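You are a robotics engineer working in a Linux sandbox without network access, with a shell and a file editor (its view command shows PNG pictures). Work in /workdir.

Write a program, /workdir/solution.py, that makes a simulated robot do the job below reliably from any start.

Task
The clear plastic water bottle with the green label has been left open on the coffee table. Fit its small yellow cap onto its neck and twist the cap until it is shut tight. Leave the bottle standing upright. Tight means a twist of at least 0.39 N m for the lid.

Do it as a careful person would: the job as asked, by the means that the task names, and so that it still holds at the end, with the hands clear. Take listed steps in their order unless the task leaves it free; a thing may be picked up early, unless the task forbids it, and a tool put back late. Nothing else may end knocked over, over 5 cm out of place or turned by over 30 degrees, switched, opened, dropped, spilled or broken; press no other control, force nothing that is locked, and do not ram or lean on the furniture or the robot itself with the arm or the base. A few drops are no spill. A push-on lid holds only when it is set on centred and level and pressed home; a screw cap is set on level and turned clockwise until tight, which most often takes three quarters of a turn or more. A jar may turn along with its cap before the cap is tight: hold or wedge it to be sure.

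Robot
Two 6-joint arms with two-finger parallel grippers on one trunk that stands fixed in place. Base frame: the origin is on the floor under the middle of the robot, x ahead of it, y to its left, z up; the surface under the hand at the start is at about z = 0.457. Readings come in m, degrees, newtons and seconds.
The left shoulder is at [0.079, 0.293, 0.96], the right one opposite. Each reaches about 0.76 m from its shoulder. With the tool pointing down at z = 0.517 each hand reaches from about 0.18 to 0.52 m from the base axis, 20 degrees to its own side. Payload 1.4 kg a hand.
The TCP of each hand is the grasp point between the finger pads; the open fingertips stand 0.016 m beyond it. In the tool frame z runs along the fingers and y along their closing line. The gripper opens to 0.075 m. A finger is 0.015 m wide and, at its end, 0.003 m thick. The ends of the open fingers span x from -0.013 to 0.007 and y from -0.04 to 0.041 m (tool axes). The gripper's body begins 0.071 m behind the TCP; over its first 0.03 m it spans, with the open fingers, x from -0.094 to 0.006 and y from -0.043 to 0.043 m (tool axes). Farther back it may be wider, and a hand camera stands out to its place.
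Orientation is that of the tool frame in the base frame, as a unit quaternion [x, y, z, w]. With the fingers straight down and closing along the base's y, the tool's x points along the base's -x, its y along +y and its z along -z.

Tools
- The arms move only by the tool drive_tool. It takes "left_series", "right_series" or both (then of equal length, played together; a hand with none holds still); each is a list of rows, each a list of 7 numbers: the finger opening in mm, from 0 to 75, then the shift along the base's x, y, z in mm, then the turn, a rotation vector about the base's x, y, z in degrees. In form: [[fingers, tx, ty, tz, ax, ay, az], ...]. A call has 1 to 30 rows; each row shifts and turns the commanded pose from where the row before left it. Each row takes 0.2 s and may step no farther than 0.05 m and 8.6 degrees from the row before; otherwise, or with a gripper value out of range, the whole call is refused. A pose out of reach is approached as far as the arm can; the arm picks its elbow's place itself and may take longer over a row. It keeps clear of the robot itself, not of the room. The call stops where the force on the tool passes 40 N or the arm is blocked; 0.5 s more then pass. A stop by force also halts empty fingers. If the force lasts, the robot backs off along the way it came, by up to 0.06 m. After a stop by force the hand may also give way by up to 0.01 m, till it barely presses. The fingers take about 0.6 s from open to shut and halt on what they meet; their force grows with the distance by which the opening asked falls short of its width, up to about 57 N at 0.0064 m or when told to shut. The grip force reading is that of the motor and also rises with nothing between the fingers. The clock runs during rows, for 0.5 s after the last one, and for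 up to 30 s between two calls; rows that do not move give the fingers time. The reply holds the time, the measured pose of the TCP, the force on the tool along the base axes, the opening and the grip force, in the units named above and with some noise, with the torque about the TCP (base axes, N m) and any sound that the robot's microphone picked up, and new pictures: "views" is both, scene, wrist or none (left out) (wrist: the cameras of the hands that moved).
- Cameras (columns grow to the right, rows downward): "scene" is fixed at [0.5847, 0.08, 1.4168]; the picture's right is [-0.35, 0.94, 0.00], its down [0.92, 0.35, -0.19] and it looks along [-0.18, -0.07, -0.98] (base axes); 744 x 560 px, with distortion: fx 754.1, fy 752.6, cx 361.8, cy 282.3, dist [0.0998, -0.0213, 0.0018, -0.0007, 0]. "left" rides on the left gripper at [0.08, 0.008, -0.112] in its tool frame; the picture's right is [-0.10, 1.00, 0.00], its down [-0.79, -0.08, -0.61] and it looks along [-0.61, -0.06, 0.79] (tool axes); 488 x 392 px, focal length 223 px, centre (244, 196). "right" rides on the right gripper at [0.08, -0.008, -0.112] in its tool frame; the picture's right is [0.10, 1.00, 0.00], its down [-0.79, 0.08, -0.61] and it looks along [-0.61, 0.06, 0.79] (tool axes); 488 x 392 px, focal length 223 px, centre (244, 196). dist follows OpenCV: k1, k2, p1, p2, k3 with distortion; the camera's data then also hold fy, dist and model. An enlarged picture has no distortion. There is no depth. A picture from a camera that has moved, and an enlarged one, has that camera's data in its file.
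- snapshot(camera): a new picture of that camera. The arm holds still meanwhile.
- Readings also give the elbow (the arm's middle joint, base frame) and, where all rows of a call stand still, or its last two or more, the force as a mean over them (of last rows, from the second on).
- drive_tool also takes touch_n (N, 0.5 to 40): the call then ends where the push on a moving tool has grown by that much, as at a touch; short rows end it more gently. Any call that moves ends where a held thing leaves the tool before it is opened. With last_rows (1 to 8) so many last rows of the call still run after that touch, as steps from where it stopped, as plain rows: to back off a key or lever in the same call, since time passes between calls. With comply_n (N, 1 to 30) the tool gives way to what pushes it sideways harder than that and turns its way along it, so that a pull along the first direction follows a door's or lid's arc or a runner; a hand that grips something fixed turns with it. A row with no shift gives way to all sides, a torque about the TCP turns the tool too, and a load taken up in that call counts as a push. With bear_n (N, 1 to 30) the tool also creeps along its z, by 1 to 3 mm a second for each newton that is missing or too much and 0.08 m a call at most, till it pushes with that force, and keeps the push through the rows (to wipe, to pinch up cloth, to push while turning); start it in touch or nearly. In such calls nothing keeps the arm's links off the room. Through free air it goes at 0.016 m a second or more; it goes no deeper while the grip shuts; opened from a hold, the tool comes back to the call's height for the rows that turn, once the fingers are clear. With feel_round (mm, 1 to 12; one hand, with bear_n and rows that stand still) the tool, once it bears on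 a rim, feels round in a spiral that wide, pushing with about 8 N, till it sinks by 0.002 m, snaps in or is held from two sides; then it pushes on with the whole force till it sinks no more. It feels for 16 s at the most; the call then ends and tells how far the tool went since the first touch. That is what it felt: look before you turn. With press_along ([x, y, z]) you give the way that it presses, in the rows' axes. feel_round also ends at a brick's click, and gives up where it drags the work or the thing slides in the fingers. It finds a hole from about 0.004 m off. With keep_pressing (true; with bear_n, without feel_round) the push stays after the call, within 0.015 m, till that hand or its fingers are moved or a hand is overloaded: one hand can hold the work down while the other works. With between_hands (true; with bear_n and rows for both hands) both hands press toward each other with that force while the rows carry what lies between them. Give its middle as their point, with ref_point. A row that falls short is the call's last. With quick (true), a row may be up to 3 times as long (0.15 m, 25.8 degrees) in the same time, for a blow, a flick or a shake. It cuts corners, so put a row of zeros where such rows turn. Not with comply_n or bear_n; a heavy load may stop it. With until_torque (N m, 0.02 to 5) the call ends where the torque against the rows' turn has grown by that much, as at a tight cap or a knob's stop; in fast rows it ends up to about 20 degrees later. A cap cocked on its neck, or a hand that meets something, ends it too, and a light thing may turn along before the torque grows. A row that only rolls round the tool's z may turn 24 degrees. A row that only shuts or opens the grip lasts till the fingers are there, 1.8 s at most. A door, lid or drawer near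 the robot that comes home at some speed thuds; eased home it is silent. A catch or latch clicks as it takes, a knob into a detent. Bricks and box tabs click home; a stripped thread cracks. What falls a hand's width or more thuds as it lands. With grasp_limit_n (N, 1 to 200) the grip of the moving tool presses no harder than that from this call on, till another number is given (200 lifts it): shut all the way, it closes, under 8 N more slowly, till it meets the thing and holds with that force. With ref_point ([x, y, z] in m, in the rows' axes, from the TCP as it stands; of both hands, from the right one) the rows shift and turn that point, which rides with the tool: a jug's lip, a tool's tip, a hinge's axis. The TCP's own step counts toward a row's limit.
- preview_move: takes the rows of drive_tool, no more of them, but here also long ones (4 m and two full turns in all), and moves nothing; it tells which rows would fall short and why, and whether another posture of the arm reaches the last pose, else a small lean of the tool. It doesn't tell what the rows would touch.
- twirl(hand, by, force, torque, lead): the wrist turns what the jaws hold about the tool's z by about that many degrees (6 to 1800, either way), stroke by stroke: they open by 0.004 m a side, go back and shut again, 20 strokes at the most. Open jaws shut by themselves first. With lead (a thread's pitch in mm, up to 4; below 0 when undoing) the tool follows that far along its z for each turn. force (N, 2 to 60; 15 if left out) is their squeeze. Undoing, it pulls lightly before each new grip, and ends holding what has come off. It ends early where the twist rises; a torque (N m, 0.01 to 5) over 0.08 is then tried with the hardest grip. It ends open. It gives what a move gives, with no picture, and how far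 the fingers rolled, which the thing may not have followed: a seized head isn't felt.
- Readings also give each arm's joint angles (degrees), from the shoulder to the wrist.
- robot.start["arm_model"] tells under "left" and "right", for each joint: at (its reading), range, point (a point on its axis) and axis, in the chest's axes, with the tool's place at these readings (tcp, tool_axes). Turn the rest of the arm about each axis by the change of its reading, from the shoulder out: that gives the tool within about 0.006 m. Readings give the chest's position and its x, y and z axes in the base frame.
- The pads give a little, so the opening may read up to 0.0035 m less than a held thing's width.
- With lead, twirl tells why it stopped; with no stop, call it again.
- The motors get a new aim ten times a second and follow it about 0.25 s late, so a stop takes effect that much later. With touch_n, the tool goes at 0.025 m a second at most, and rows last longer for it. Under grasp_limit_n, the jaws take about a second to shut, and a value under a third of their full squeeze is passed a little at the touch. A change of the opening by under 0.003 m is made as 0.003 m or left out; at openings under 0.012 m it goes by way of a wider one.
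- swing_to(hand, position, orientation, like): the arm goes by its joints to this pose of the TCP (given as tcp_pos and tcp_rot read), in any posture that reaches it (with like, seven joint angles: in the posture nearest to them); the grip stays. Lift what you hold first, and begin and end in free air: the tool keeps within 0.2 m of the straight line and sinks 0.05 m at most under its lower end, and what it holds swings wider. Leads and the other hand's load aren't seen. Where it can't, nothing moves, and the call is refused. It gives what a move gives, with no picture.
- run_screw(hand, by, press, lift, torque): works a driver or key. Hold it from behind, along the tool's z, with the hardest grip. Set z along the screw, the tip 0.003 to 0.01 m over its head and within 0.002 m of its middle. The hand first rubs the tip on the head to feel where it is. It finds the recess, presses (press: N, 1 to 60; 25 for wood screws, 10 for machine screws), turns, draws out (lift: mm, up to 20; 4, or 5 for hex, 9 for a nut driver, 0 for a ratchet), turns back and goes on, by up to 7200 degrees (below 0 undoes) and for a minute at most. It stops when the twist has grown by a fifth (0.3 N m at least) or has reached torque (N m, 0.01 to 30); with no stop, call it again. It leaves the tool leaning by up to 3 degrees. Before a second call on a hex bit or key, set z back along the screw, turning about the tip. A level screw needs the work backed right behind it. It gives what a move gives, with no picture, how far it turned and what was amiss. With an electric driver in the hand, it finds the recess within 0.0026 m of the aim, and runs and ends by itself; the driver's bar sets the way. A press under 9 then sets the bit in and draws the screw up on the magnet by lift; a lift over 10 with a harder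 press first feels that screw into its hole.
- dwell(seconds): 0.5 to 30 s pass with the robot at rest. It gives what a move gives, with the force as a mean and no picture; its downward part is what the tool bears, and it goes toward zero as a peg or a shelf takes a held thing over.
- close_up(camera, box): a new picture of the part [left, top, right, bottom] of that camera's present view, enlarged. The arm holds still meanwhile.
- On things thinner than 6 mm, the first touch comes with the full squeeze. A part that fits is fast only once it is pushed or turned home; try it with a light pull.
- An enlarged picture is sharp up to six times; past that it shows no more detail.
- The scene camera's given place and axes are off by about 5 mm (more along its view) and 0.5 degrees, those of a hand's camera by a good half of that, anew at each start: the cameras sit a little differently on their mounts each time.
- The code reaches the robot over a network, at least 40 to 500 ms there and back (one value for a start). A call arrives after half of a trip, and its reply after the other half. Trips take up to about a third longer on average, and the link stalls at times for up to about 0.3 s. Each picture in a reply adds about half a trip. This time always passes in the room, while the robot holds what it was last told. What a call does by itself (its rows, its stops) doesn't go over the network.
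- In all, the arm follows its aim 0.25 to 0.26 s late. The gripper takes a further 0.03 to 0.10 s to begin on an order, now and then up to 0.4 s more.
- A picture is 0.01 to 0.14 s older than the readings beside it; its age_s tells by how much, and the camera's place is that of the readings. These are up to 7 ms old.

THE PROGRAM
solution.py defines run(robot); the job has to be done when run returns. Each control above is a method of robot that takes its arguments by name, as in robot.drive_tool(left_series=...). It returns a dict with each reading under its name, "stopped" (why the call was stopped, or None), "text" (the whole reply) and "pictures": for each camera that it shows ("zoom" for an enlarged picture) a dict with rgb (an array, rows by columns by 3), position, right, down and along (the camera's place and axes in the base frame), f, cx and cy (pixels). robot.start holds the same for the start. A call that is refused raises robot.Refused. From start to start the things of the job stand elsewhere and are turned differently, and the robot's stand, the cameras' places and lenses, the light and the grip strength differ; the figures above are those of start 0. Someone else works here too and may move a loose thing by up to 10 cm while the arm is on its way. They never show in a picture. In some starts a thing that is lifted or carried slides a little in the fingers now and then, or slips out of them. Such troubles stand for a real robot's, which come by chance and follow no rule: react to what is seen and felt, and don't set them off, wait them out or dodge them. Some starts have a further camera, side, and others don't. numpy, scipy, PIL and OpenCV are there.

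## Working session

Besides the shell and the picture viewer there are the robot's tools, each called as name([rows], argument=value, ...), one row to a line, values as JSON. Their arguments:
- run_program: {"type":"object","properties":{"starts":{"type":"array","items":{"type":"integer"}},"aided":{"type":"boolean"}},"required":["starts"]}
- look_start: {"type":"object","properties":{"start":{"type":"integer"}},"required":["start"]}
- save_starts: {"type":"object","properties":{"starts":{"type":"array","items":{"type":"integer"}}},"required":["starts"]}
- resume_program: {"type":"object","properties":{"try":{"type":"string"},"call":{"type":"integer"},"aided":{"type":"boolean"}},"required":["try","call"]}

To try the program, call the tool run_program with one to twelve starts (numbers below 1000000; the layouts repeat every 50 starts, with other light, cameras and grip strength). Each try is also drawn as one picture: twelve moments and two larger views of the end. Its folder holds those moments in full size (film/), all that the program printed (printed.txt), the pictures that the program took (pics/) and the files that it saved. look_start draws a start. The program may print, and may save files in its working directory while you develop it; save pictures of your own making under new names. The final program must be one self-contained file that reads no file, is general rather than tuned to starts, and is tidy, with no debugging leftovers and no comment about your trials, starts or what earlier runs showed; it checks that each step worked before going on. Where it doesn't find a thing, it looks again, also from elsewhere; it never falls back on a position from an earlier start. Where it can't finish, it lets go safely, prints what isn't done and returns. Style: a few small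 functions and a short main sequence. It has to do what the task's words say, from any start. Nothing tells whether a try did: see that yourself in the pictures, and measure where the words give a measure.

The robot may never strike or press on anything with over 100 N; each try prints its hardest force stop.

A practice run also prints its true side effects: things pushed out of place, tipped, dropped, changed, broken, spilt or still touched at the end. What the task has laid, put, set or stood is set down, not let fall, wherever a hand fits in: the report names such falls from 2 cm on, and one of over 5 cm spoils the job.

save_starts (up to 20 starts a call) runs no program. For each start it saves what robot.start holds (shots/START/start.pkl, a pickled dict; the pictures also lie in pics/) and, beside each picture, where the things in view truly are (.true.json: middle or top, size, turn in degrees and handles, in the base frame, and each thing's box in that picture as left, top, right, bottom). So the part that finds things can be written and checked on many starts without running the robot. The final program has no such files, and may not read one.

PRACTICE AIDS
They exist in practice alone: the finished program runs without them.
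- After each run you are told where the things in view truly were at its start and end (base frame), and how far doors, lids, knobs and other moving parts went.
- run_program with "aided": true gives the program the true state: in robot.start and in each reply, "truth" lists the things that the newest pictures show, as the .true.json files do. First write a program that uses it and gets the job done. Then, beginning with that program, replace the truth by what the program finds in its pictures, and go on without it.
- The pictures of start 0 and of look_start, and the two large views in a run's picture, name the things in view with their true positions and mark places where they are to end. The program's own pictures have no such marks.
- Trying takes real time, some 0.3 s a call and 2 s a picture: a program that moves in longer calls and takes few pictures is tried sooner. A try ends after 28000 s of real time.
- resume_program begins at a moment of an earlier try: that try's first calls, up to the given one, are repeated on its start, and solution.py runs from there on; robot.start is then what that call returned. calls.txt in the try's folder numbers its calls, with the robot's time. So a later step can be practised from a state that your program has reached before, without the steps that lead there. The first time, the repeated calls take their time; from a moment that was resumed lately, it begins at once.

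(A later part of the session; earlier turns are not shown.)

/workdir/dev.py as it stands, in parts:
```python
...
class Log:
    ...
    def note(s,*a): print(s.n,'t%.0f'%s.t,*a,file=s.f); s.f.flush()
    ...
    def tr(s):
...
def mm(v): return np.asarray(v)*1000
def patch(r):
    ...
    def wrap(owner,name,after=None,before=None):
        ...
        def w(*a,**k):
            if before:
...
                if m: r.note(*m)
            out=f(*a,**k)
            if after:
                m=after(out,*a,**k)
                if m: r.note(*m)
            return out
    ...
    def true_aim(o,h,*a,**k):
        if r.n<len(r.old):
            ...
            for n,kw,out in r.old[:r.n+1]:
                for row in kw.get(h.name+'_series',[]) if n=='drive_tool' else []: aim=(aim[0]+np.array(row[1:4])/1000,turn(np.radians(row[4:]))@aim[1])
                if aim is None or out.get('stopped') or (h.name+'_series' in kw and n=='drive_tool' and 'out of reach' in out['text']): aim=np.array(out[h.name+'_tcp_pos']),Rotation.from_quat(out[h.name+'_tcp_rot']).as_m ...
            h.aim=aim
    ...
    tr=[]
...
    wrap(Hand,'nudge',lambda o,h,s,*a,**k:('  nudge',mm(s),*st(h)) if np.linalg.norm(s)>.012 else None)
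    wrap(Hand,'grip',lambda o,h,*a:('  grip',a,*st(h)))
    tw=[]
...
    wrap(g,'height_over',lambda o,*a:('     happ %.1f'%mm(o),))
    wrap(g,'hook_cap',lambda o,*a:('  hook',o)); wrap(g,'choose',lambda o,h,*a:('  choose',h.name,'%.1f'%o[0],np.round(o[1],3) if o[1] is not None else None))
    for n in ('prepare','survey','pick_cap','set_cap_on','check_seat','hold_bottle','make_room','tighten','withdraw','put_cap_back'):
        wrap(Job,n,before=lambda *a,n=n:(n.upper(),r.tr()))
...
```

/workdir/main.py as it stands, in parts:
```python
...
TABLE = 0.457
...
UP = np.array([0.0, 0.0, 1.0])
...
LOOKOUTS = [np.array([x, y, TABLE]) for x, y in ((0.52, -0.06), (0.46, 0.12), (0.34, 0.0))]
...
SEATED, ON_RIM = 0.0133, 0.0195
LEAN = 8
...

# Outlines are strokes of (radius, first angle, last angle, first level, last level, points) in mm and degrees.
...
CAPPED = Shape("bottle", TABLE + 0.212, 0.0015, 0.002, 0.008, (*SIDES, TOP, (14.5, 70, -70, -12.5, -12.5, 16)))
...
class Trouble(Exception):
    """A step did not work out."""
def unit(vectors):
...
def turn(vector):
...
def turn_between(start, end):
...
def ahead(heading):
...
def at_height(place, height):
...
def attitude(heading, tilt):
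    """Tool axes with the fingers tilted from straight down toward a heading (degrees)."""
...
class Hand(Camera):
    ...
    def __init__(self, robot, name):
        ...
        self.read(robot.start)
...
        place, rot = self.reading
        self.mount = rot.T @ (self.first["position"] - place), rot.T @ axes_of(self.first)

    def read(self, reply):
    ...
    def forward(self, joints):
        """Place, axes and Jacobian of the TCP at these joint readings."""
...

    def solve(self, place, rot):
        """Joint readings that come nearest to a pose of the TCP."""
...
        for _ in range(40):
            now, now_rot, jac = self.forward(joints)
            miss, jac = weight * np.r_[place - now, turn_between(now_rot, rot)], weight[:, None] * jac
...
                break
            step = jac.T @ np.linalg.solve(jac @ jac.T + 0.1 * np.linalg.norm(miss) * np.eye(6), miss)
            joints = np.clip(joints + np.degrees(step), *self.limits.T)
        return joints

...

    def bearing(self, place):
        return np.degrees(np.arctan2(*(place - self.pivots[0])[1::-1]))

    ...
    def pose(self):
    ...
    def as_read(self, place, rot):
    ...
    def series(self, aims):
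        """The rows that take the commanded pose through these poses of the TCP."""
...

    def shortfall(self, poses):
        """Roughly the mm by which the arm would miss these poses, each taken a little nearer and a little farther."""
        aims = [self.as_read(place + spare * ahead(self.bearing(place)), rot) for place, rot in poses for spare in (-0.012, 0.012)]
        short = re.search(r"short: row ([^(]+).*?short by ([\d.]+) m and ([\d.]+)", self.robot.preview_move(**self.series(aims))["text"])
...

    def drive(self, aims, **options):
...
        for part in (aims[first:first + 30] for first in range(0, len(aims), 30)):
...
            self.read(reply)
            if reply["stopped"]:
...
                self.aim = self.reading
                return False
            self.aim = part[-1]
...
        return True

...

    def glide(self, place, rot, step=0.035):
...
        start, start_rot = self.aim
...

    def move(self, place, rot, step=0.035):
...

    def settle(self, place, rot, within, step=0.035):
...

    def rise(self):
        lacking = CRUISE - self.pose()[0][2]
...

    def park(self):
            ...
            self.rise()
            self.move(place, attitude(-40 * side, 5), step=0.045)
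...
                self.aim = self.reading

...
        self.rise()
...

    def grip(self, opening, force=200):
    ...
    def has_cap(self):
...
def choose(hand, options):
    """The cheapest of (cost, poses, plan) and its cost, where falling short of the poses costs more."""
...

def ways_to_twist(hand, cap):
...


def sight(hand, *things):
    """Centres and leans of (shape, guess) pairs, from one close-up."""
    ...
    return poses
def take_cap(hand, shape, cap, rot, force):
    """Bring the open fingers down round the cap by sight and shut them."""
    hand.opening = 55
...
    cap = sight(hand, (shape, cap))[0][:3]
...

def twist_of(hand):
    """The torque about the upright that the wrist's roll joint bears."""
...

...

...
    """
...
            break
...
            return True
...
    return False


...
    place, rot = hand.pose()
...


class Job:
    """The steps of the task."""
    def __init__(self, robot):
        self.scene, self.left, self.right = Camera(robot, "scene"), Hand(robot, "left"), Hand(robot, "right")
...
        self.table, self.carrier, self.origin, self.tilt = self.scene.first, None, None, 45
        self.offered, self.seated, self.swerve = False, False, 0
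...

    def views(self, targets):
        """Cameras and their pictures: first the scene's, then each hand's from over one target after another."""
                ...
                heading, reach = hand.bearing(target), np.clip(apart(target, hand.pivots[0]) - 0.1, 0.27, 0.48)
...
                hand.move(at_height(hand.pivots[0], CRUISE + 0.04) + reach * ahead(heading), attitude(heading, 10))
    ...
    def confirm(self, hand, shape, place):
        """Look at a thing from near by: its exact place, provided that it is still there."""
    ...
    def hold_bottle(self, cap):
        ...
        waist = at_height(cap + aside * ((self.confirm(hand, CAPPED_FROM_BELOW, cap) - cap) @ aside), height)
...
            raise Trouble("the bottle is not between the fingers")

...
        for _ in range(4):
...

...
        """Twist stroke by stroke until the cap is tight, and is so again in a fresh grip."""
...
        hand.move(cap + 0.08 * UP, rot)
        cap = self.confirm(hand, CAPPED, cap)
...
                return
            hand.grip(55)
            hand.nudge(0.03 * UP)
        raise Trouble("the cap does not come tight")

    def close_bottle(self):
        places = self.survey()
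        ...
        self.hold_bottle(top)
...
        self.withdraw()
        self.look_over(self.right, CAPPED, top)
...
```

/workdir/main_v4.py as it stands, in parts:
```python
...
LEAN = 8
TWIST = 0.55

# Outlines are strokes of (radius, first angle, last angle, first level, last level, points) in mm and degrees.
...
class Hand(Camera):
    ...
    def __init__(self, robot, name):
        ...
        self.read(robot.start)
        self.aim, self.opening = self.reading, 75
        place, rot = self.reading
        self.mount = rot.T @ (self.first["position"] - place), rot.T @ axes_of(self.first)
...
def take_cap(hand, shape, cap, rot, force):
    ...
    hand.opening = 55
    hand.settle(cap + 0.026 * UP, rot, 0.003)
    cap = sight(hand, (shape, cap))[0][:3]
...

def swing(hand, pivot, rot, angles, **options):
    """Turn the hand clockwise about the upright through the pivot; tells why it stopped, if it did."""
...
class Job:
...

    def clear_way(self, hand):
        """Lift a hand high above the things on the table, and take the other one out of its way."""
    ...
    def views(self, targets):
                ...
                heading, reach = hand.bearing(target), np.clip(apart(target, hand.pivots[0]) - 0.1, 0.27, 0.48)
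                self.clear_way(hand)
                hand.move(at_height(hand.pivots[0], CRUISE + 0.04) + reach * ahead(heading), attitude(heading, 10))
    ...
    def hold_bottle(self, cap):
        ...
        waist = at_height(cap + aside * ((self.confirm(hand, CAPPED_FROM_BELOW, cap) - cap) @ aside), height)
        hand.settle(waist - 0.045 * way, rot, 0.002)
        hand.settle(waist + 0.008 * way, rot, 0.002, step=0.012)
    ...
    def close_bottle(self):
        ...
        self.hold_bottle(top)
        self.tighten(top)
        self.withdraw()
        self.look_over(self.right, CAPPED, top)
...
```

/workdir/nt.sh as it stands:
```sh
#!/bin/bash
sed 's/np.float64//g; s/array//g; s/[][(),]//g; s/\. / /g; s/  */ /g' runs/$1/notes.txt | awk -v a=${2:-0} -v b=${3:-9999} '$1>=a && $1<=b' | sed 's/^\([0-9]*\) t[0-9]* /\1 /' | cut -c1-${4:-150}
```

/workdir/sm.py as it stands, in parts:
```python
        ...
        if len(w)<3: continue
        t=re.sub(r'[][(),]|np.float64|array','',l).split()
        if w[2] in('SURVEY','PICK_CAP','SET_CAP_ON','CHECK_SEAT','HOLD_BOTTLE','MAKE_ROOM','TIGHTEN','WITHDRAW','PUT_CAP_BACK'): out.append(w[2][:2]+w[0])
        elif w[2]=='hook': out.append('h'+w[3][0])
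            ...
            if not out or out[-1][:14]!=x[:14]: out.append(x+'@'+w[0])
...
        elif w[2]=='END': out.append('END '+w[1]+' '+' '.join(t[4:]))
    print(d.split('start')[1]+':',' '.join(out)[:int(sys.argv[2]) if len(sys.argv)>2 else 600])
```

```bash
cd /workdir && cat > ed1.py <<'E'
import re
s=open('main.py').read()
def rep(a,b):
    global s
    assert s.count(a)==1,(s.count(a),a); s=s.replace(a,b)
def between(a,b,new):
    global s
    i=s.index(a); j=s.index(b,i); s=s[:i]+new+s[j:]
rep('TWIST = 0.55\n','TWIST = 0.47\nFRICTION = np.array([0.2, 0.6, 0.25, 0.25, 0.3, 0.25])  # degrees by which each joint trails its command\n')
rep("        self.aim, self.opening = self.reading, 75\n","        self.aim, self.sag, self.opening, self.other = self.reading, np.zeros(6), 75, None\n")
between('    def solve(self','    def bearing','''    def solve(self, place, rot):
        """Joint readings that come nearest to a pose of the TCP."""
        joints, weight = self.joints, np.array([1, 1, 1, 0.2, 0.2, 0.2])
        for _ in range(40):
            now, now_rot, jac = self.forward(joints)
            miss, jac = weight * np.r_[place - now, turn_between(now_rot, rot)], weight[:, None] * jac
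            if np.linalg.norm(miss) < 0.0001:
                break
            step = jac.T @ np.linalg.solve(jac @ jac.T + 0.1 * np.linalg.norm(miss) * np.eye(6), miss)
            joints = np.clip(joints + np.degrees(step), *self.limits.T)
        return joints

    def joint_turns(self, place, rot):
        """How far each joint has to turn to take the TCP from its reading to a pose."""
        now, now_rot, _ = self.forward(self.joints)
        return self.solve(now + place - self.reading[0], rot @ self.reading[1].T @ now_rot) - self.joints

''')
between('    def shortfall','    def rise','''    def shortfall(self, poses):
        """Roughly the mm by which the arm would miss these poses, each taken a little nearer and a little farther."""
        aims = [self.as_read(place + spare * ahead(self.bearing(place)), rot) for place, rot in poses for spare in (-0.012, 0.012)]
        short = re.search(r"short: row ([^(]+).*?short by ([\\d.]+) m and ([\\d.]+)", self.robot.preview_move(**self.series(aims))["text"])
        return 4 + 1000 * float(short[2]) + float(short[3]) + 24 * short[1].count(",") if short else 0

    def drive(self, aims, **options):
        """Send the commanded pose through these poses of the TCP, one row each; tells whether all were in reach."""
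        for part in (aims[first:first + 30] for first in range(0, len(aims), 30)):
            before, reply = self.joints, self.robot.drive_tool(**self.series(part), **options)
            self.read(reply)
            if reply["stopped"]:
                self.other.read(reply)
                self.aim, self.other.aim = self.reading, self.other.reading
                raise Trouble(reply["stopped"])
            if "out of reach" in reply["text"]:
                self.aim = self.reading
                return False
            self.aim = part[-1]
            self.learn_sag(self.joints - before)
        return True

    def learn_sag(self, turned):
        """A joint that has turned lags by its sag and its friction; one that sticks lags by anything near its sag."""
        lag = self.joint_turns(*self.aim)
        trailing = 0.4 * self.sag + 0.6 * (lag - np.sign(turned) * FRICTION)
        self.sag = np.where(abs(turned) > 0.25, trailing, self.sag.clip(lag - FRICTION, lag + FRICTION)).clip(-2, 2)

    def glide(self, place, rot, step=0.035):
        """Take the commanded pose straight to a pose of the TCP, slowing down toward the end."""
        start, start_rot = self.aim
        swing, turns = turn_between(start_rot, rot), abs(self.joint_turns(place, rot)).max()
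        rows = max(np.linalg.norm(place - start) / step, np.degrees(np.linalg.norm(swing)) / 8, turns / (250 * step))
        shares = np.sin(np.linspace(0, np.pi / 2, int(1.6 * rows) + 2)[1:])
        return self.drive([(start + (place - start) * share, turn(swing * share) @ start_rot) for share in shares])

    def move(self, place, rot, step=0.035):
        return self.glide(*self.as_read(place, rot), step)

    def settle(self, place, rot, within, step=0.035):
        """Go to a pose, leading each joint by its sag and friction, until the tool is about that near."""
        place, rot = self.as_read(place, rot)
        for slack in np.linspace(0.8, 2.2, 8):
            miss, askew = np.linalg.norm(place - self.reading[0]), np.linalg.norm(turn_between(self.reading[1], rot))
            if miss < slack * within and askew < slack * 0.022:
                return
            need = self.joint_turns(place, rot)
            lead = self.sag + FRICTION * (need / 0.15).clip(-1, 1)
            goal, led = self.forward(self.joints + need), self.forward(self.joints + need + lead)
            self.glide(place + led[0] - goal[0], led[1] @ goal[1].T @ rot, step)

    def nudge(self, shift, step=0.035):
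        self.glide(self.aim[0] + shift, self.aim[1], step)

''')
rep('''            self.move(place, attitude(-40 * side, 5), step=0.045)
''','''            self.move(place, attitude(-40 * side, 5), step=0.045)
            if np.linalg.norm(self.aim[0] - self.reading[0]) > 0.014:
                self.aim = self.reading

    def clear_way(self):
        """Lift the hand high above the things on the table, and take the other one out of its way."""
        self.rise()
        self.other.park()
''')
between('    def clear_way(self, hand)','    def views','')
s=s.replace('self.clear_way(hand)','hand.clear_way()')
rep('''        self.table, self.carrier,''','''        self.left.other, self.right.other = self.right, self.left
        self.table, self.carrier,''')
between('def ways_to_twist','def sight','''def ways_to_twist(hand, cap):
    """Tilts at which to take the cap, with the first heading and the sweep of a stroke; upright and far cost least."""
    strokes = [(10, 80, 160), (20, 70, 140), (0, 100, 130), (30, 60, 120), (0, 100, 95), (30, 50, 100), (35, 45, 90),
               (40, 40, 80), (45, 30, 60)]
    for rank, (tilt, lead, sweep) in enumerate(strokes):
        first = hand.bearing(cap) + lead
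        poses = [(cap, attitude(heading, tilt)) for heading in np.linspace(first, first - sweep, 5)]
        yield 2 * rank, [(cap + 0.08 * UP, poses[0][1]), *poses], (tilt, first, sweep)


''')
rep("hand.settle(cap + 0.026 * UP, rot, 0.003)","hand.settle(cap + 0.026 * UP, rot, 0.004)")
between('def swing(','def twist_of','')
between('def wring(','class Job','''def wring(hand, sweep, idle):
    """One clockwise stroke, in steps that shorten under strain; tells whether the twist rose to tight.

    `idle` collects the readings taken while the cap runs free, which are the joint's own friction.
    """
    (pivot, rot), angle, twists = hand.pose(), 4, [0.0]
    while angle < sweep and sum(twist > 0.3 for twist in twists) < 10:
        if not (hand.move(pivot, turn(-np.radians(angle) * UP) @ rot) and hand.has_cap()):
            break
        twists.append(twist_of(hand) - np.median(idle))
        if np.mean(twists[-2:]) > TWIST:
            return True
        if twists[-1] < 0.12:
            idle.append(twist_of(hand))
        angle += 12 if twists[-1] < 0.12 else 4
    return False


def carry(hand, shift):
    """Lift the held bottle just off the table, move it and stand it down again."""
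    place, rot = hand.pose()
    for stage in place + 0.012 * UP, place + shift + 0.012 * UP, place + shift:
        hand.settle(stage, rot, 0.003, step=0.008)


''')
between('        hand.settle(waist - 0.045','    def close_bottle','''        for depth in -0.05, -0.02, 0.008:
            hand.settle(waist + depth * way, rot, 0.002, step=0.015)
        if not 0.05 < hand.grip(0, 36) < 0.068:
            raise Trouble("the bottle is not between the fingers")

    def make_room(self, cap):
        """A plan for the strokes and the cap's place; a bottle too near for both arms is moved outward first."""
        for _ in range(4):
            cost, plan = choose(self.left, ways_to_twist(self.left, cap))
            if cost < 24:
                return cap, plan
            shift = 0.04 * unit(at_height(WORKPLACE - cap, 0))
            carry(self.right, shift)
            cap = cap + shift
        raise Trouble("the left hand has no room to twist")

    def tighten(self, cap, tilt, heading, sweep):
        """Twist stroke by stroke until the cap is tight, and is so again in a fresh grip."""
        hand, rot, idle, tight = self.left, attitude(heading, tilt), [0.12], 0
        hand.move(cap + 0.08 * UP, rot)
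        cap = self.confirm(hand, CAPPED, cap)
        for _ in range(4 + 300 // sweep):
            cap = take_cap(hand, CAPPED, cap, rot, 48)
            tight = tight + 1 if wring(hand, sweep, idle) else 0
            if tight == 2:
                return
            hand.grip(55)
            hand.nudge(0.03 * UP)
        raise Trouble("the cap does not come tight")

''')
rep("        self.tighten(top)\n","        top, plan = self.make_room(top)\n        self.tighten(top, *plan)\n")
rep("SEATED, ON_RIM =","WORKPLACE = np.array([0.44, 0.06, TABLE])\nSEATED, ON_RIM =")
open('main.py','w').write(s)

d=open('dev.py').read()
i=d.index("    wrap(g,'swing'"); j=d.index("\n",i)
d=d[:i]+"""    tw=[]
    def wr(o,h,*a):
        m='  wring',o,'idle %.2f'%np.median(a[1]),' '.join('%.2f'%x for x in tw),'w%.4f'%h.reply['width'],r.tr(); tw.clear(); return m
    wrap(g,'twist_of',lambda o,*a:None if tw and tw[-1]==o else tw.append(o)); wrap(g,'wring',wr); wrap(g,'carry',lambda o,h,s:('  carry',mm(s),r.tr()))"""+d[j:]
d=d.replace("if aim is None or out.get('stopped'):","if aim is None or out.get('stopped') or (h.name+'_series' in kw and n=='drive_tool' and 'out of reach' in out['text']):")
d=d.replace("for row in kw.get(h.name+'_series',[]): aim","for row in kw.get(h.name+'_series',[]) if n=='drive_tool' else []: aim")
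d=d.replace("""    wrap(Hand,'settle',lambda o,h,p,R,within=None,**k:('  settle',*st(h),'miss',mm(p-h.pose()[0])))""",
"""    tr=[]
    wrap(Hand,'glide',lambda o,h,*a,**k:tr.append(h.pose()[0]))
    wrap(Hand,'settle',lambda o,h,p,R,within=None,**k:('  settle',h.name,mm(h.pose()[0]),'miss',*[np.round(mm(p-x)).astype(int) for x in tr],'sag',h.sag),lambda *a,**k:tr.clear())""")
d=d.replace("if before: r.note(*before(*a,**k))","if before:\n                m=before(*a,**k)\n                if m: r.note(*m)")
d=d.replace("'hold_bottle','tighten'","'hold_bottle','make_room','tighten'")
open('dev.py','w').write(d)

m=open('sm.py').read()
i=m.index("        elif w[2]=='swing' and"); j=m.index("        elif w[2]=='END'")
m=m[:i]+"""        elif w[2]=='wring':
            v=l.split(' w0')[0].split()[5:]; out.append('W'+w[3][0]+'%d:'%(len(v)-1)+'/'.join(x[1:] for x in v[-2:]))
        elif w[2]=='carry': out.append('CARRY')
"""+m[j:]
m=m.replace("'HOLD_BOTTLE',","'HOLD_BOTTLE','MAKE_ROOM',")
open('sm.py','w').write(m)
E
python3 ed1.py && cat main.py dev.py > solution.py && python3 -c "import solution" && echo fine
```

```text
fine
```

run_program(starts=[6,20,3,5,25,26], aided=true)

```text
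start 6: the program ran to its end; ended at 260 s after 228 calls; force stops 0; side effects: none; picture: runs/025_start6/film.png
truly, at the start (base frame, m): water bottle middle [0.26, -0.047, 0.563], turned -22.0 degrees; cologne pump middle [0.345, 0.263, 0.621], slid to -0.0 (shut 0.0, open 0.014); lemon cologne bottle middle [0.354, 0.255, 0.526], turned -135.0 degrees; television remote channel three key middle [0.553, 0.132, 0.477], slid to -0.0 (shut 0.0, open 0.003); television remote channel four key middle [0.57, 0.115, 0.477], slid to -0.0 (shut 0.0, open 0.003); television remote channel one key middle [0.57, 0.148, 0.477], slid to -0.0 (shut 0.0, open 0.003); television remote channel two key middle [0.587, 0.132, 0.477], slid to -0.0 (shut 0.0, open 0.003); television remote softer key middle [0.591, 0.17, 0.477], slid to -0.0 (shut 0.0, open 0.003); lid middle [0.481, -0.085, 0.463], turned -135.0 degrees; television remote last channel key middle [0.608, 0.153, 0.477], slid to -0.0 (shut 0.0, open 0.003); television remote louder key middle [0.614, 0.192, 0.477], slid to -0.0 (shut 0.0, open 0.003); television remote middle [0.608, 0.17, 0.466], turned -45.0 degrees; television remote next channel key middle [0.631, 0.175, 0.477], slid to -0.0 (shut 0.0, open 0.003); television remote mute key middle [0.637, 0.199, 0.477], slid to -0.0 (shut 0.0, open 0.003); air conditioner remote power key middle [0.658, 0.049, 0.477], slid to -0.0 (shut 0.0, open 0.003); turkish delight middle [0.505, 0.363, 0.478], turned -103.0 degrees
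truly, at the end (base frame, m): water bottle middle [0.37, 0.018, 0.563], turned -18.0 degrees; cologne pump middle [0.345, 0.263, 0.621], slid to -0.0 (shut 0.0, open 0.014); lemon cologne bottle middle [0.354, 0.255, 0.526], turned -135.0 degrees; lid middle [0.37, 0.018, 0.667], turned 31.0 degrees; turkish delight middle [0.462, 0.406, 0.478], turned -135.0 degrees; turkish delight middle [0.484, 0.385, 0.478], turned -119.0 degrees; turkish delight middle [0.505, 0.363, 0.478], turned -103.0 degrees; turkish delight middle [0.485, 0.429, 0.478], turned -127.0 degrees; turkish delight middle [0.506, 0.407, 0.478], turned -111.0 degrees; die middle [0.166, 0.449, 0.471], turned -80.0 degrees; meze plate middle [0.495, 0.396, 0.47], turned -135.0 degrees; backgammon checker middle [0.118, 0.299, 0.469], turned -135.0 degrees; backgammon checker middle [0.338, 0.519, 0.469], turned -135.0 degrees; turkish delight middle [0.528, 0.386, 0.478], turned -96.0 degrees; backgammon checker middle [0.093, 0.274, 0.469], turned -135.0 degrees; backgammon checker middle [0.363, 0.544, 0.469], turned -135.0 degrees
truly, parts that move: cologne pump slides from 0 (shut) to 14 (open) mm: -0 at the start, -0 to -0 on the way, -0 at the end; television remote channel three key slides from 0 (shut) to 3 (open) mm: -0 at the start, -0 to -0 on the way, -0 at the end; television remote channel four key slides from 0 (shut) to 3 (open) mm: -0 at the start, -0 to -0 on the way, -0 at the end; television remote channel one key slides from 0 (shut) to 3 (open) mm: -0 at the start, -0 to -0 on the way, -0 at the end; television remote channel two key slides from 0 (shut) to 3 (open) mm: -0 at the start, -0 to -0 on the way, -0 at the end; television remote softer key slides from 0 (shut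) to 3 (open) mm: -0 at the start, -0 to -0 on the way, -0 at the end; television remote last channel key slides from 0 (shut) to 3 (open) mm: -0 at the start, -0 to -0 on the way, -0 at the end; television remote louder key slides from 0 (shut) to 3 (open) mm: -0 at the start, -0 to -0 on the way, -0 at the end
close_bottle: the bottle is no longer where it was

start 20: the program ran to its end; ended at 232 s after 167 calls; force stops 0; side effects: none; picture: runs/025_start20/film.png
truly, at the start (base frame, m): water bottle middle [0.279, -0.013, 0.563], turned 138.0 degrees; cologne pump middle [0.345, 0.263, 0.621], slid to -0.0 (shut 0.0, open 0.014); lid middle [0.481, -0.085, 0.463], turned -135.0 degrees; lemon cologne bottle middle [0.354, 0.255, 0.526], turned -135.0 degrees; television remote channel three key middle [0.553, 0.132, 0.477], slid to -0.0 (shut 0.0, open 0.003); television remote channel one key middle [0.57, 0.148, 0.477], slid to -0.0 (shut 0.0, open 0.003); television remote channel four key middle [0.57, 0.115, 0.477], slid to -0.0 (shut 0.0, open 0.003); television remote channel two key middle [0.587, 0.132, 0.477], slid to -0.0 (shut 0.0, open 0.003); television remote softer key middle [0.591, 0.17, 0.477], slid to -0.0 (shut 0.0, open 0.003)
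truly, at the end (base frame, m): water bottle middle [0.359, 0.017, 0.563], turned 138.0 degrees; cologne pump middle [0.345, 0.263, 0.621], slid to -0.0 (shut 0.0, open 0.014); lemon cologne bottle middle [0.354, 0.255, 0.526], turned -135.0 degrees; lid middle [0.359, 0.017, 0.667], turned 27.0 degrees; turkish delight middle [0.462, 0.406, 0.478], turned -135.0 degrees; turkish delight middle [0.484, 0.385, 0.478], turned -119.0 degrees; turkish delight middle [0.505, 0.363, 0.478], turned -103.0 degrees; turkish delight middle [0.485, 0.429, 0.478], turned -127.0 degrees; turkish delight middle [0.506, 0.407, 0.478], turned -111.0 degrees; meze plate middle [0.495, 0.396, 0.47], turned -135.0 degrees; backgammon checker middle [0.338, 0.519, 0.469], turned -135.0 degrees; turkish delight middle [0.528, 0.386, 0.478], turned -96.0 degrees; die middle [0.166, 0.449, 0.471], turned -80.0 degrees; backgammon checker middle [0.363, 0.544, 0.469], turned -135.0 degrees; backgammon checker middle [0.118, 0.299, 0.469], turned -135.0 degrees
truly, parts that move: cologne pump slides from 0 (shut) to 14 (open) mm: -0 at the start, -0 to -0 on the way, -0 at the end; television remote channel three key slides from 0 (shut) to 3 (open) mm: -0 at the start, -0 to -0 on the way, -0 at the end; television remote channel one key slides from 0 (shut) to 3 (open) mm: -0 at the start, -0 to -0 on the way, -0 at the end; television remote channel four key slides from 0 (shut) to 3 (open) mm: -0 at the start, -0 to -0 on the way, -0 at the end; television remote channel two key slides from 0 (shut) to 3 (open) mm: -0 at the start, -0 to -0 on the way, -0 at the end; television remote softer key slides from 0 (shut) to 3 (open) mm: -0 at the start, -0 to -0 on the way, -0 at the end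; television remote last channel key slides from 0 (shut) to 3 (open) mm: -0 at the start, -0 to -0 on the way, -0 at the end; handset drawer slides from 0 (shut) to 208 (open) mm: 0 at the start, 0 to 0 on the way, 0 at the end

start 3: the program ran to its end; ended at 314 s after 271 calls; force stops 1, the hardest at 40 N; side effects: none; picture: runs/025_start3/film.png
truly, at the start (base frame, m): water bottle middle [0.593, 0.05, 0.563], turned -73.0 degrees; cologne pump middle [0.452, 0.298, 0.621], slid to -0.0 (shut 0.0, open 0.014); lemon cologne bottle middle [0.46, 0.29, 0.526], turned -135.0 degrees; television remote channel three key middle [0.659, 0.167, 0.477], slid to -0.0 (shut 0.0, open 0.003); television remote channel one key middle [0.676, 0.184, 0.477], slid to -0.0 (shut 0.0, open 0.003); television remote channel four key middle [0.676, 0.15, 0.477], slid to -0.0 (shut 0.0, open 0.003); lid middle [0.587, -0.049, 0.463], turned -135.0 degrees; television remote channel two key middle [0.693, 0.167, 0.477], slid to -0.0 (shut 0.0, open 0.003); television remote softer key middle [0.697, 0.205, 0.477], slid to -0.0 (shut 0.0, open 0.003); backgammon checker middle [0.199, 0.309, 0.469], turned -135.0 degrees; turkish delight middle [0.611, 0.399, 0.478], turned -103.0 degrees; television remote last channel key middle [0.714, 0.188, 0.477], slid to -0.0 (shut 0.0, open 0.003); turkish delight middle [0.59, 0.42, 0.478], turned -119.0 degrees; television remote louder key middle [0.72, 0.228, 0.477], slid to -0.0 (shut 0.0, open 0.003); turkish delight middle [0.569, 0.441, 0.478], turned -135.0 degrees; television remote middle [0.714, 0.205, 0.466], turned -45.0 degrees
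truly, at the end (base frame, m): water bottle middle [0.588, 0.057, 0.563], turned -72.0 degrees; cologne pump middle [0.452, 0.298, 0.621], slid to -0.0 (shut 0.0, open 0.014); lemon cologne bottle middle [0.46, 0.29, 0.526], turned -135.0 degrees; backgammon checker middle [0.224, 0.334, 0.469], turned -135.0 degrees; backgammon checker middle [0.199, 0.309, 0.469], turned -135.0 degrees; lid middle [0.588, 0.057, 0.667], turned -21.0 degrees; backgammon case middle [0.266, 0.512, 0.471], turned -45.0 degrees
truly, parts that move: cologne pump slides from 0 (shut) to 14 (open) mm: -0 at the start, -0 to -0 on the way, -0 at the end; television remote channel three key slides from 0 (shut) to 3 (open) mm: -0 at the start, -0 to -0 on the way, -0 at the end; television remote channel one key slides from 0 (shut) to 3 (open) mm: -0 at the start, -0 to -0 on the way, -0 at the end; television remote channel four key slides from 0 (shut) to 3 (open) mm: -0 at the start, -0 to -0 on the way, -0 at the end; television remote channel two key slides from 0 (shut) to 3 (open) mm: -0 at the start, -0 to -0 on the way, -0 at the end; television remote softer key slides from 0 (shut) to 3 (open) mm: -0 at the start, -0 to -0 on the way, -0 at the end; television remote last channel key slides from 0 (shut) to 3 (open) mm: -0 at the start, -0 to -0 on the way, -0 at the end; television remote louder key slides from 0 (shut) to 3 (open) mm: -0 at the start, -0 to -0 on the way, -0 at the end
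close_bottle: the cap is out of sight
close_bottle: stopped in row 9 (left hand): the force on the tool passed its limit at 40 N (the readings are from after the stop); the commanded pose is now the measured one

start 5: the program ran to its end; ended at 257 s after 159 calls; force stops 0; side effects: none; picture: runs/025_start5/film.png
truly, at the start (base frame, m): water bottle middle [0.576, 0.066, 0.563], turned 155.0 degrees; cologne pump middle [0.381, 0.298, 0.621], slid to -0.0 (shut 0.0, open 0.014); lemon cologne bottle middle [0.389, 0.29, 0.526], turned -135.0 degrees; lid middle [0.516, -0.049, 0.463], turned -135.0 degrees; television remote channel three key middle [0.588, 0.167, 0.477], slid to -0.0 (shut 0.0, open 0.003); television remote channel one key middle [0.605, 0.184, 0.477], slid to -0.0 (shut 0.0, open 0.003); television remote channel four key middle [0.605, 0.15, 0.477], slid to -0.0 (shut 0.0, open 0.003); backgammon checker middle [0.128, 0.309, 0.469], turned -135.0 degrees; television remote channel two key middle [0.622, 0.167, 0.477], slid to -0.0 (shut 0.0, open 0.003); television remote softer key middle [0.626, 0.205, 0.477], slid to -0.0 (shut 0.0, open 0.003); turkish delight middle [0.54, 0.399, 0.478], turned -103.0 degrees; turkish delight middle [0.519, 0.42, 0.478], turned -119.0 degrees; turkish delight middle [0.498, 0.441, 0.478], turned -135.0 degrees
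truly, at the end (base frame, m): water bottle middle [0.576, 0.067, 0.563], turned 152.0 degrees; cologne pump middle [0.381, 0.298, 0.621], slid to -0.0 (shut 0.0, open 0.014); lemon cologne bottle middle [0.389, 0.29, 0.526], turned -135.0 degrees; lid middle [0.576, 0.067, 0.667], turned -38.0 degrees; backgammon checker middle [0.153, 0.334, 0.469], turned -135.0 degrees; turkish delight middle [0.498, 0.441, 0.478], turned -135.0 degrees; turkish delight middle [0.519, 0.42, 0.478], turned -119.0 degrees; turkish delight middle [0.54, 0.399, 0.478], turned -103.0 degrees; backgammon checker middle [0.128, 0.309, 0.469], turned -135.0 degrees; turkish delight middle [0.52, 0.464, 0.478], turned -127.0 degrees; turkish delight middle [0.541, 0.443, 0.478], turned -111.0 degrees; meze plate middle [0.53, 0.431, 0.47], turned -135.0 degrees
truly, parts that move: cologne pump slides from 0 (shut) to 14 (open) mm: -0 at the start, -0 to -0 on the way, -0 at the end; television remote channel three key slides from 0 (shut) to 3 (open) mm: -0 at the start, -0 to -0 on the way, -0 at the end; television remote channel one key slides from 0 (shut) to 3 (open) mm: -0 at the start, -0 to -0 on the way, -0 at the end; television remote channel four key slides from 0 (shut) to 3 (open) mm: -0 at the start, -0 to -0 on the way, -0 at the end; television remote channel two key slides from 0 (shut) to 3 (open) mm: -0 at the start, -0 to -0 on the way, -0 at the end; television remote softer key slides from 0 (shut) to 3 (open) mm: -0 at the start, -0 to -0 on the way, -0 at the end; air conditioner remote power key slides from 0 (shut) to 3 (open) mm: -0 at the start, -0 to -0 on the way, -0 at the end; television remote last channel key slides from 0 (shut) to 3 (open) mm: -0 at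 the start, -0 to -0 on the way, -0 at the end

start 25: the program ran to its end; ended at 183 s after 134 calls; force stops 0; side effects: none; picture: runs/025_start25/film.png
truly, at the start (base frame, m): water bottle middle [0.269, 0.069, 0.563], turned -127.0 degrees; cologne pump middle [0.381, 0.369, 0.621], slid to -0.0 (shut 0.0, open 0.014); lemon cologne bottle middle [0.389, 0.361, 0.526], turned -135.0 degrees; lid middle [0.516, 0.021, 0.463], turned -135.0 degrees; backgammon checker middle [0.153, 0.405, 0.469], turned -135.0 degrees; backgammon checker middle [0.128, 0.38, 0.469], turned -135.0 degrees
truly, at the end (base frame, m): water bottle middle [0.317, 0.064, 0.563], turned -127.0 degrees; cologne pump middle [0.381, 0.369, 0.621], slid to -0.0 (shut 0.0, open 0.014); lid middle [0.317, 0.064, 0.667], turned 14.0 degrees; lemon cologne bottle middle [0.389, 0.361, 0.526], turned -135.0 degrees; backgammon checker middle [0.153, 0.405, 0.469], turned -135.0 degrees; backgammon checker middle [0.128, 0.38, 0.469], turned -135.0 degrees
truly, parts that move: cologne pump slides from 0 (shut) to 14 (open) mm: -0 at the start, -0 to -0 on the way, -0 at the end; television remote channel four key slides from 0 (shut) to 3 (open) mm: -0 at the start, -0 to -0 on the way, -0 at the end; television remote channel three key slides from 0 (shut) to 3 (open) mm: -0 at the start, -0 to -0 on the way, -0 at the end; air conditioner remote power key slides from 0 (shut) to 3 (open) mm: -0 at the start, -0 to -0 on the way, -0 at the end; television remote channel two key slides from 0 (shut) to 3 (open) mm: -0 at the start, -0 to -0 on the way, -0 at the end; television remote channel one key slides from 0 (shut) to 3 (open) mm: -0 at the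 start, -0 to -0 on the way, -0 at the end; television remote last channel key slides from 0 (shut) to 3 (open) mm: -0 at the start, -0 to -0 on the way, -0 at the end; television remote softer key slides from 0 (shut) to 3 (open) mm: -0 at the start, -0 to -0 on the way, -0 at the end

start 26: the program ran to its end; ended at 199 s after 129 calls; force stops 0; side effects: none; picture: runs/025_start26/film.png
truly, at the start (base frame, m): water bottle middle [0.372, -0.064, 0.563], turned -13.0 degrees; cologne pump middle [0.381, 0.227, 0.621], slid to -0.0 (shut 0.0, open 0.014); lemon cologne bottle middle [0.389, 0.219, 0.526], turned -135.0 degrees; television remote channel three key middle [0.588, 0.096, 0.477], slid to -0.0 (shut 0.0, open 0.003); television remote channel one key middle [0.605, 0.113, 0.477], slid to -0.0 (shut 0.0, open 0.003); television remote channel four key middle [0.605, 0.079, 0.477], slid to -0.0 (shut 0.0, open 0.003); television remote channel two key middle [0.622, 0.096, 0.477], slid to -0.0 (shut 0.0, open 0.003); television remote softer key middle [0.626, 0.134, 0.477], slid to -0.0 (shut 0.0, open 0.003); television remote last channel key middle [0.643, 0.117, 0.477], slid to -0.0 (shut 0.0, open 0.003); television remote louder key middle [0.649, 0.157, 0.477], slid to -0.0 (shut 0.0, open 0.003); lid middle [0.516, -0.12, 0.463], turned -135.0 degrees; television remote middle [0.643, 0.134, 0.466], turned -45.0 degrees; turkish delight middle [0.54, 0.328, 0.478], turned -103.0 degrees; television remote next channel key middle [0.666, 0.14, 0.477], slid to -0.0 (shut 0.0, open 0.003)
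truly, at the end (base frame, m): water bottle middle [0.372, -0.063, 0.563], turned -14.0 degrees; cologne pump middle [0.381, 0.227, 0.621], slid to -0.0 (shut 0.0, open 0.014); lid middle [0.372, -0.063, 0.667], turned -38.0 degrees; lemon cologne bottle middle [0.389, 0.219, 0.526], turned -135.0 degrees; die middle [0.202, 0.414, 0.471], turned -80.0 degrees; turkish delight middle [0.498, 0.371, 0.478], turned -135.0 degrees; backgammon checker middle [0.373, 0.484, 0.469], turned -135.0 degrees; turkish delight middle [0.519, 0.349, 0.478], turned -119.0 degrees; die middle [0.198, 0.453, 0.471], turned -115.0 degrees; turkish delight middle [0.52, 0.393, 0.478], turned -127.0 degrees; backgammon checker middle [0.153, 0.263, 0.469], turned -135.0 degrees; backgammon case middle [0.195, 0.441, 0.471], turned -45.0 degrees; turkish delight middle [0.54, 0.328, 0.478], turned -103.0 degrees; backgammon checker middle [0.398, 0.508, 0.469], turned -135.0 degrees; turkish delight middle [0.541, 0.372, 0.478], turned -111.0 degrees; meze plate middle [0.53, 0.361, 0.47], turned -135.0 degrees
truly, parts that move: cologne pump slides from 0 (shut) to 14 (open) mm: -0 at the start, -0 to -0 on the way, -0 at the end; television remote channel three key slides from 0 (shut) to 3 (open) mm: -0 at the start, -0 to -0 on the way, -0 at the end; television remote channel one key slides from 0 (shut) to 3 (open) mm: -0 at the start, -0 to -0 on the way, -0 at the end; television remote channel four key slides from 0 (shut) to 3 (open) mm: -0 at the start, -0 to -0 on the way, -0 at the end; television remote channel two key slides from 0 (shut) to 3 (open) mm: -0 at the start, -0 to -0 on the way, -0 at the end; television remote softer key slides from 0 (shut) to 3 (open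) mm: -0 at the start, -0 to -0 on the way, -0 at the end; television remote last channel key slides from 0 (shut) to 3 (open) mm: -0 at the start, -0 to -0 on the way, -0 at the end; television remote louder key slides from 0 (shut) to 3 (open) mm: -0 at the start, -0 to -0 on the way, -0 at the end
```

```bash
cd /workdir && python3 sm.py 025 700
```

```text
3: SU4 PI11 c(20 25 48) T:at its end (1 is at the shoulder) 0.004@37 SE46 !58 the cap is out of sight! WI58 SU60 SE71 hT CH92 HO93 MA107 c(10 30 24.7 100) TI113 WF8:.12/.14 WF8:0.01/.03 STOP160:stopped in row 9 (left hand): the force on the tool passed i !160 stopped in row 9 (left hand): the force on the too! WI160 SU166 HO172 c(4 32.8 78 0.6) MA192 c(23 30 24.4 100) TI201 T:would meet the other arm 0.003@214 T:['the right forearm leant on something, up to 7 N']@222 WT11:.51/.56 T:['the right forearm leant on something, up to 4 N']@253 WT5:.54/.62 WI258 WI269 END t314 lid 588 57 667 y-21 t0 bot 588 57 563 y-72 t0
5: SU4 PI11 SE21 hF hT CH65 HO66 MA79 c(6 30 36.2 120) TI83 WF10:0.04/0.07 WF11:0.14/0.11 WT8:.44/.50 WT2:.49/.55 WI146 WI157 END t256 lid 576 67 667 y-38 t0 bot 576 67 563 y152 t0
6: SU4 T:would meet the robot's body 0.008@8 PI11 SE21 c(4.5 96.4) hT CH47 HO48 c(3.3 95.5 72 0.6) MA72 c(294 0 42.9 130) CARRY c(133 0 48.6 95) CARRY c(16 45 -15.9 60) TI111 !114 the bottle is no longer where it was! WI114 SU119 HO128 MA150 c(26 45 -15.9 60) CARRY TI167 WF12:0.00/.00 WT15:.56/.59 WT2:.56/.60 WI215 WI226 END t260 lid 370 18 667 y31 t0 bot 370 18 563 y-18 t0
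20: SU4 PI11 SE21 c(3 82.5) hT CH44 HO45 T:at its end (1 is at the shoulder) 0.004@61 MA62 c(178 0 44.7 95) CARRY c(53 0 50.5 95) CARRY TI102 WF13:.04/.12 T:would meet the other arm 0.02@124 WT14:.56/.71 WT2:.60/.77 WI154 WI165 END t232 lid 359 17 667 y27 t0 bot 359 17 563 y138 t0
25: SU4 T:would meet the robot's body 0.011@8 PI11 SE21 c(3 90.6) hT CH44 HO45 MA56 c(101 0 51.5 95) CARRY TI72 WF13:.16/.10 WT12:.57/.72 WT2:.52/.68 WI119 WI132 END t183 lid 317 64 667 y14 t0 bot 317 64 563 y-127 t0
26: SU4 PI11 SE21 hT CH41 HO42 MA53 c(8 0 51.6 95) TI58 WF8:.07/.05 WF8:.08/.06 WT11:.60/.63 WT2:.53/.71 WI116 WI127 END t199 lid 372 -63 667 y-38 t0 bot 372 -63 563 y-14 t0
```

```bash
cd /workdir && python3 - <<'E'
m=open('sm.py').read()
m=m.replace("    out=[]\n","    out=[]; y0=None\n    def rel(l):\n        y=re.findall(r' y(-?\\d+)',l); return int(y[0])-int(y[1]) if len(y)==2 else 0\n")
m=m.replace("        t=re.sub(","        if w[2]=='SET_CAP_ON': y0=None\n        if w[2]=='HOLD_BOTTLE' and y0 is None: y0=rel(l)\n        t=re.sub(")
m=m.replace("out.append('END '+w[1]+' '+' '.join(t[4:]))","out.insert(0,'[%s %s turned %s]'%(w[1],' '.join(t[5:8]+t[9:10]+t[-1:]),(y0-rel(l))%360 if y0 is not None else None))")
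m=m.replace("x[1:] for x in v[-2:]","x.replace('0.','.') for x in v[-2:]")
open('sm.py','w').write(m)
E
python3 sm.py 025 60; ./nt.sh 025_start3 30 60 170 | grep -v "grain\|fingers"; ./nt.sh 025_start3 107 162 190 | grep -v "grain\|fingers"
```

```text
3: [t314 588 57 667 t0 t0 turned 267] SU4 PI11 c(20 25 48) T:at
5: [t256 576 67 667 t0 t0 turned 266] SU4 PI11 SE21 hF hT CH65 
6: [t260 370 18 667 t0 t0 turned 267] SU4 T:would meet the robo
20: [t232 359 17 667 t0 t0 turned 263] SU4 PI11 SE21 c(3 82.5) h
25: [t183 317 64 667 t0 t0 turned 264] SU4 T:would meet the robo
26: [t199 372 -63 667 t0 t0 turned 262] SU4 PI11 SE21 hT CH41 HO
33 measure cap ok 590.9 -52.9 459.4 d 2.8 3 -4.1 lean -0 0 q0.78 l0.98 | lid 587 -49 463 y-135 t0 bot 593 50 563 y-73 t0
35 settle right 591.3 -51.9 485.1 miss -5 0 -3 0 -1 0 sag -0 0.5 0.3 -0.3 -0.2 -0.3
36 measure cap ok 589 -49.5 460.8 d -1.8 3.5 1.4 lean -0 -0 q0.73 l0.95 | lid 587 -49 463 y-135 t0 bot 593 50 563 y-73 t0
37 TEXT 'right hand out of reach approached as far as the arm can: row 5 row 5: joint 2 at its end 1 is at the shoulder; short by 0.004 m and 0.0 degrees'
38 TEXT 'right hand out of reach approached as far as the arm can: row 2 row 2: joint 2 at its end 1 is at the shoulder; short by 0.007 m and 0.0 degrees'
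39 TEXT 'right hand out of reach approached as far as the arm can: row 2 row 2: joint 2 at its end 1 is at the shoulder; short by 0.007 m and 0.0 degrees'
40 TEXT 'right hand out of reach approached as far as the arm can: row 2 row 2: joint 2 at its end 1 is at the shoulder; short by 0.005 m and 0.0 degrees'
41 TEXT 'right hand out of reach approached as far as the arm can: row 4 row 4: joint 2 at its end 1 is at the shoulder; short by 0.004 m and 0.0 degrees'
42 TEXT 'right hand out of reach approached as far as the arm can: row 2 row 2: joint 2 at its end 1 is at the shoulder; short by 0.003 m and 0.0 degrees'
43 TEXT 'right hand out of reach approached as far as the arm can: row 2 row 2: joint 2 at its end 1 is at the shoulder; short by 0.005 m and 0.0 degrees'
44 TEXT 'right hand out of reach approached as far as the arm can: row 2 row 2: joint 2 at its end 1 is at the shoulder; short by 0.004 m and 0.0 degrees'
44 settle right 577.7 -55.3 460.2 miss 3 3 -5 5 2 -4 11 5 4 11 5 4 11 6 5 12 6 4 11 6 5 11 6 5 sag -0 0.5 0.3 -0.3 -0.2 -0.3
45 grip 0 20 right 579.8 -54.1 461.3 lag 2.1 1.1 0.9 F 6.0 1.7 0.0 w 0.03 16.0
46 nudge 0 0 30 right 563.5 -62 473.7 lag -14.2 -6.7 -16.1 F 0.0 0.1 -3.0 w 0.0297 16.4
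46 SET_CAP_ON | lid 574 -55 474 y-135 t1 bot 593 50 563 y-73 t0
47 nudge 0 0 273.3 right 570.2 -58.7 746.2 lag -9.8 -4.6 -16.8 F 5.2 1.8 -2.4 w 0.0297 16.1
48 choose right 0.0 33.019
51 measure bottle ok 596.7 48.1 654.7 d 3 1.5 -2.3 lean 0 -0 q0.85 l0.87 | lid 596 52 743 y-127 t2 bot 593 50 563 y-73 t0
54 rel 5.3 1.6 32.5 L 0.6 -7.6 T 6.1 2.0 31.0 t8/0 N -0.1 0.1 1.0 lag -4.7 q 72 89
56 rel 6.4 1.5 33.5 L 0.6 -8.5 T 6.9 1.5 32.0 t9/0 N -0.7 -1.2 0.8 lag 0.8 q 75 86
58 measure cap FAIL 597.3 50.9 680.4 d 12.1 8 -1.9 lean 8.9 8 q0.50 l0.85 | lid 594 53 684 y-126 t9 bot 593 50 563 y-73 t0
58 PRINT close_bottle: the cap is out of sight
58 WITHDRAW | lid 594 53 684 y-126 t9 bot 593 50 563 y-73 t0
59 nudge 0 0 64.7 right 584.9 39.4 734.2 lag -4.7 -2.5 -12.5 F 5.8 3.3 -3.4 w 0.0297 15.6
60 SURVEY | lid 326 -314 829 y-115 t41 bot 593 50 563 y-73 t0
107 grip 0 36 right 599.8 54.5 565.9 lag -4.1 -1.7 -0.6 F 4.3 2.2 1.2 w 0.0638 31.3
107 MAKE_ROOM | lid 595 49 670 y-115 t1 bot 594 50 564 y-73 t1
113 choose left 10.0 30 24.7 100 
113 TIGHTEN | lid 595 49 670 y-115 t0 bot 594 50 564 y-73 t0
116 measure bottle ok 598.4 40.9 668.3 d 0.5 0.7 -0.7 lean -0 -0 q0.72 l0.98 | lid 594 49 670 y-115 t0 bot 594 50 564 y-73 t0
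117 settle left 598.4 41.2 693.4 miss 0 0 1 sag -0 0.2 -0 0.2 0 0.1
118 measure bottle ok 600.6 39.4 667.8 d 2.2 -1.5 -0.5 lean 0 -0 q0.50 l0.98 | lid 594 49 670 y-115 t0 bot 594 50 564 y-73 t0
123 settle left 599.9 40.1 667.9 miss 3 -2 13 1 -2 4 2 -2 3 -8 3 -2 1 -1 1 sag 0 -0.3 -0.1 -0.1 0 -0 
124 grip 0 48 left 600.7 38.2 667.8 lag -1.8 0.6 -7.4 F -5.2 3.2 0.6 w 0.0305 53.1
132 wring False idle 0.08 0.04 0.03 0.06 0.08 0.03 0.13 0.12 0.14 w0.0305 | lid 596 47 669 y159 t1 bot 595 49 564 y-74 t1
133 grip 55 left 602.8 38.9 668.8 lag 0.6 1.2 3.6 F -6.6 3.1 1.6 w 0.0545 0.1
134 nudge 0 0 30 left 598.3 40.6 686.6 lag -3.6 2.9 -9 F 6.3 -2.9 -3.6 w 0.0545 0.1
136 settle left 601.6 37.9 689.3 miss -2 5 -2 -1 1 4 sag -0.1 -0.9 0 -0.1 -0.1 -0.1
137 measure bottle ok 605.6 41 667 d 5 1.6 -0.8 lean -0 -0 q0.70 l0.95 | lid 595 48 669 y159 t1 bot 594 49 564 y-74 t1
145 settle left 606.7 40.1 666.7 miss -7 3 -9 -2 2 -2 3 -2 8 -4 1 -5 -5 2 -7 -6 3 -5 1 -2 6 -1 1 1 sag -0.1 -0.8 1.3 -0.6 0.1 -0.1
146 grip 0 48 left 605.2 39.9 665.9 lag -3.1 -0.4 -6.9 F 4.8 -3.1 0.6 w 0.0305 52.9
154 wring False idle 0.03 0.10 0.02 0.03 0.02 -0.01 0.02 -0.01 0.03 w0.0305 | lid 597 47 669 y72 t1 bot 595 49 564 y-74 t1
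155 grip 55 left 605.2 40.7 664.9 lag -1.4 1.1 1.2 F -7.7 2.9 1.7 w 0.0555 0.1
156 nudge 0 0 30 left 603.6 40.7 683 lag -2.7 1 -11 F 12.0 -5.3 -4.5 w 0.0555 0.1
158 settle left 607.9 40 691.2 miss -2 3 -1 -2 1 2 sag -0 0.1 -0.3 0.3 0 0 
159 measure bottle ok 609.1 39.7 663.8 d 3.5 -1.3 -3.2 lean -0 -0 q0.86 l0.97 | lid 595 49 668 y73 t1 bot 594 50 564 y-74 t1
160 STOP stopped in row 9 left hand: the force on the tool passed its limit at 40 N the readings are from after the stop; the commanded pose is now the measured one
160 PRINT close_bottle: stopped in row 9 left hand: the force on the tool passed its limit at 40 N the readings are from after the stop; the commanded pose is now the measured one
160 WITHDRAW | lid 593 51 668 y74 t0 bot 593 51 564 y-73 t0
161 nudge 0 0 98.9 left 609.5 36.7 755.7 lag 6.1 -4.4 9.2 F -2.8 2.2 -1.9 w 0.0555 0.0
```

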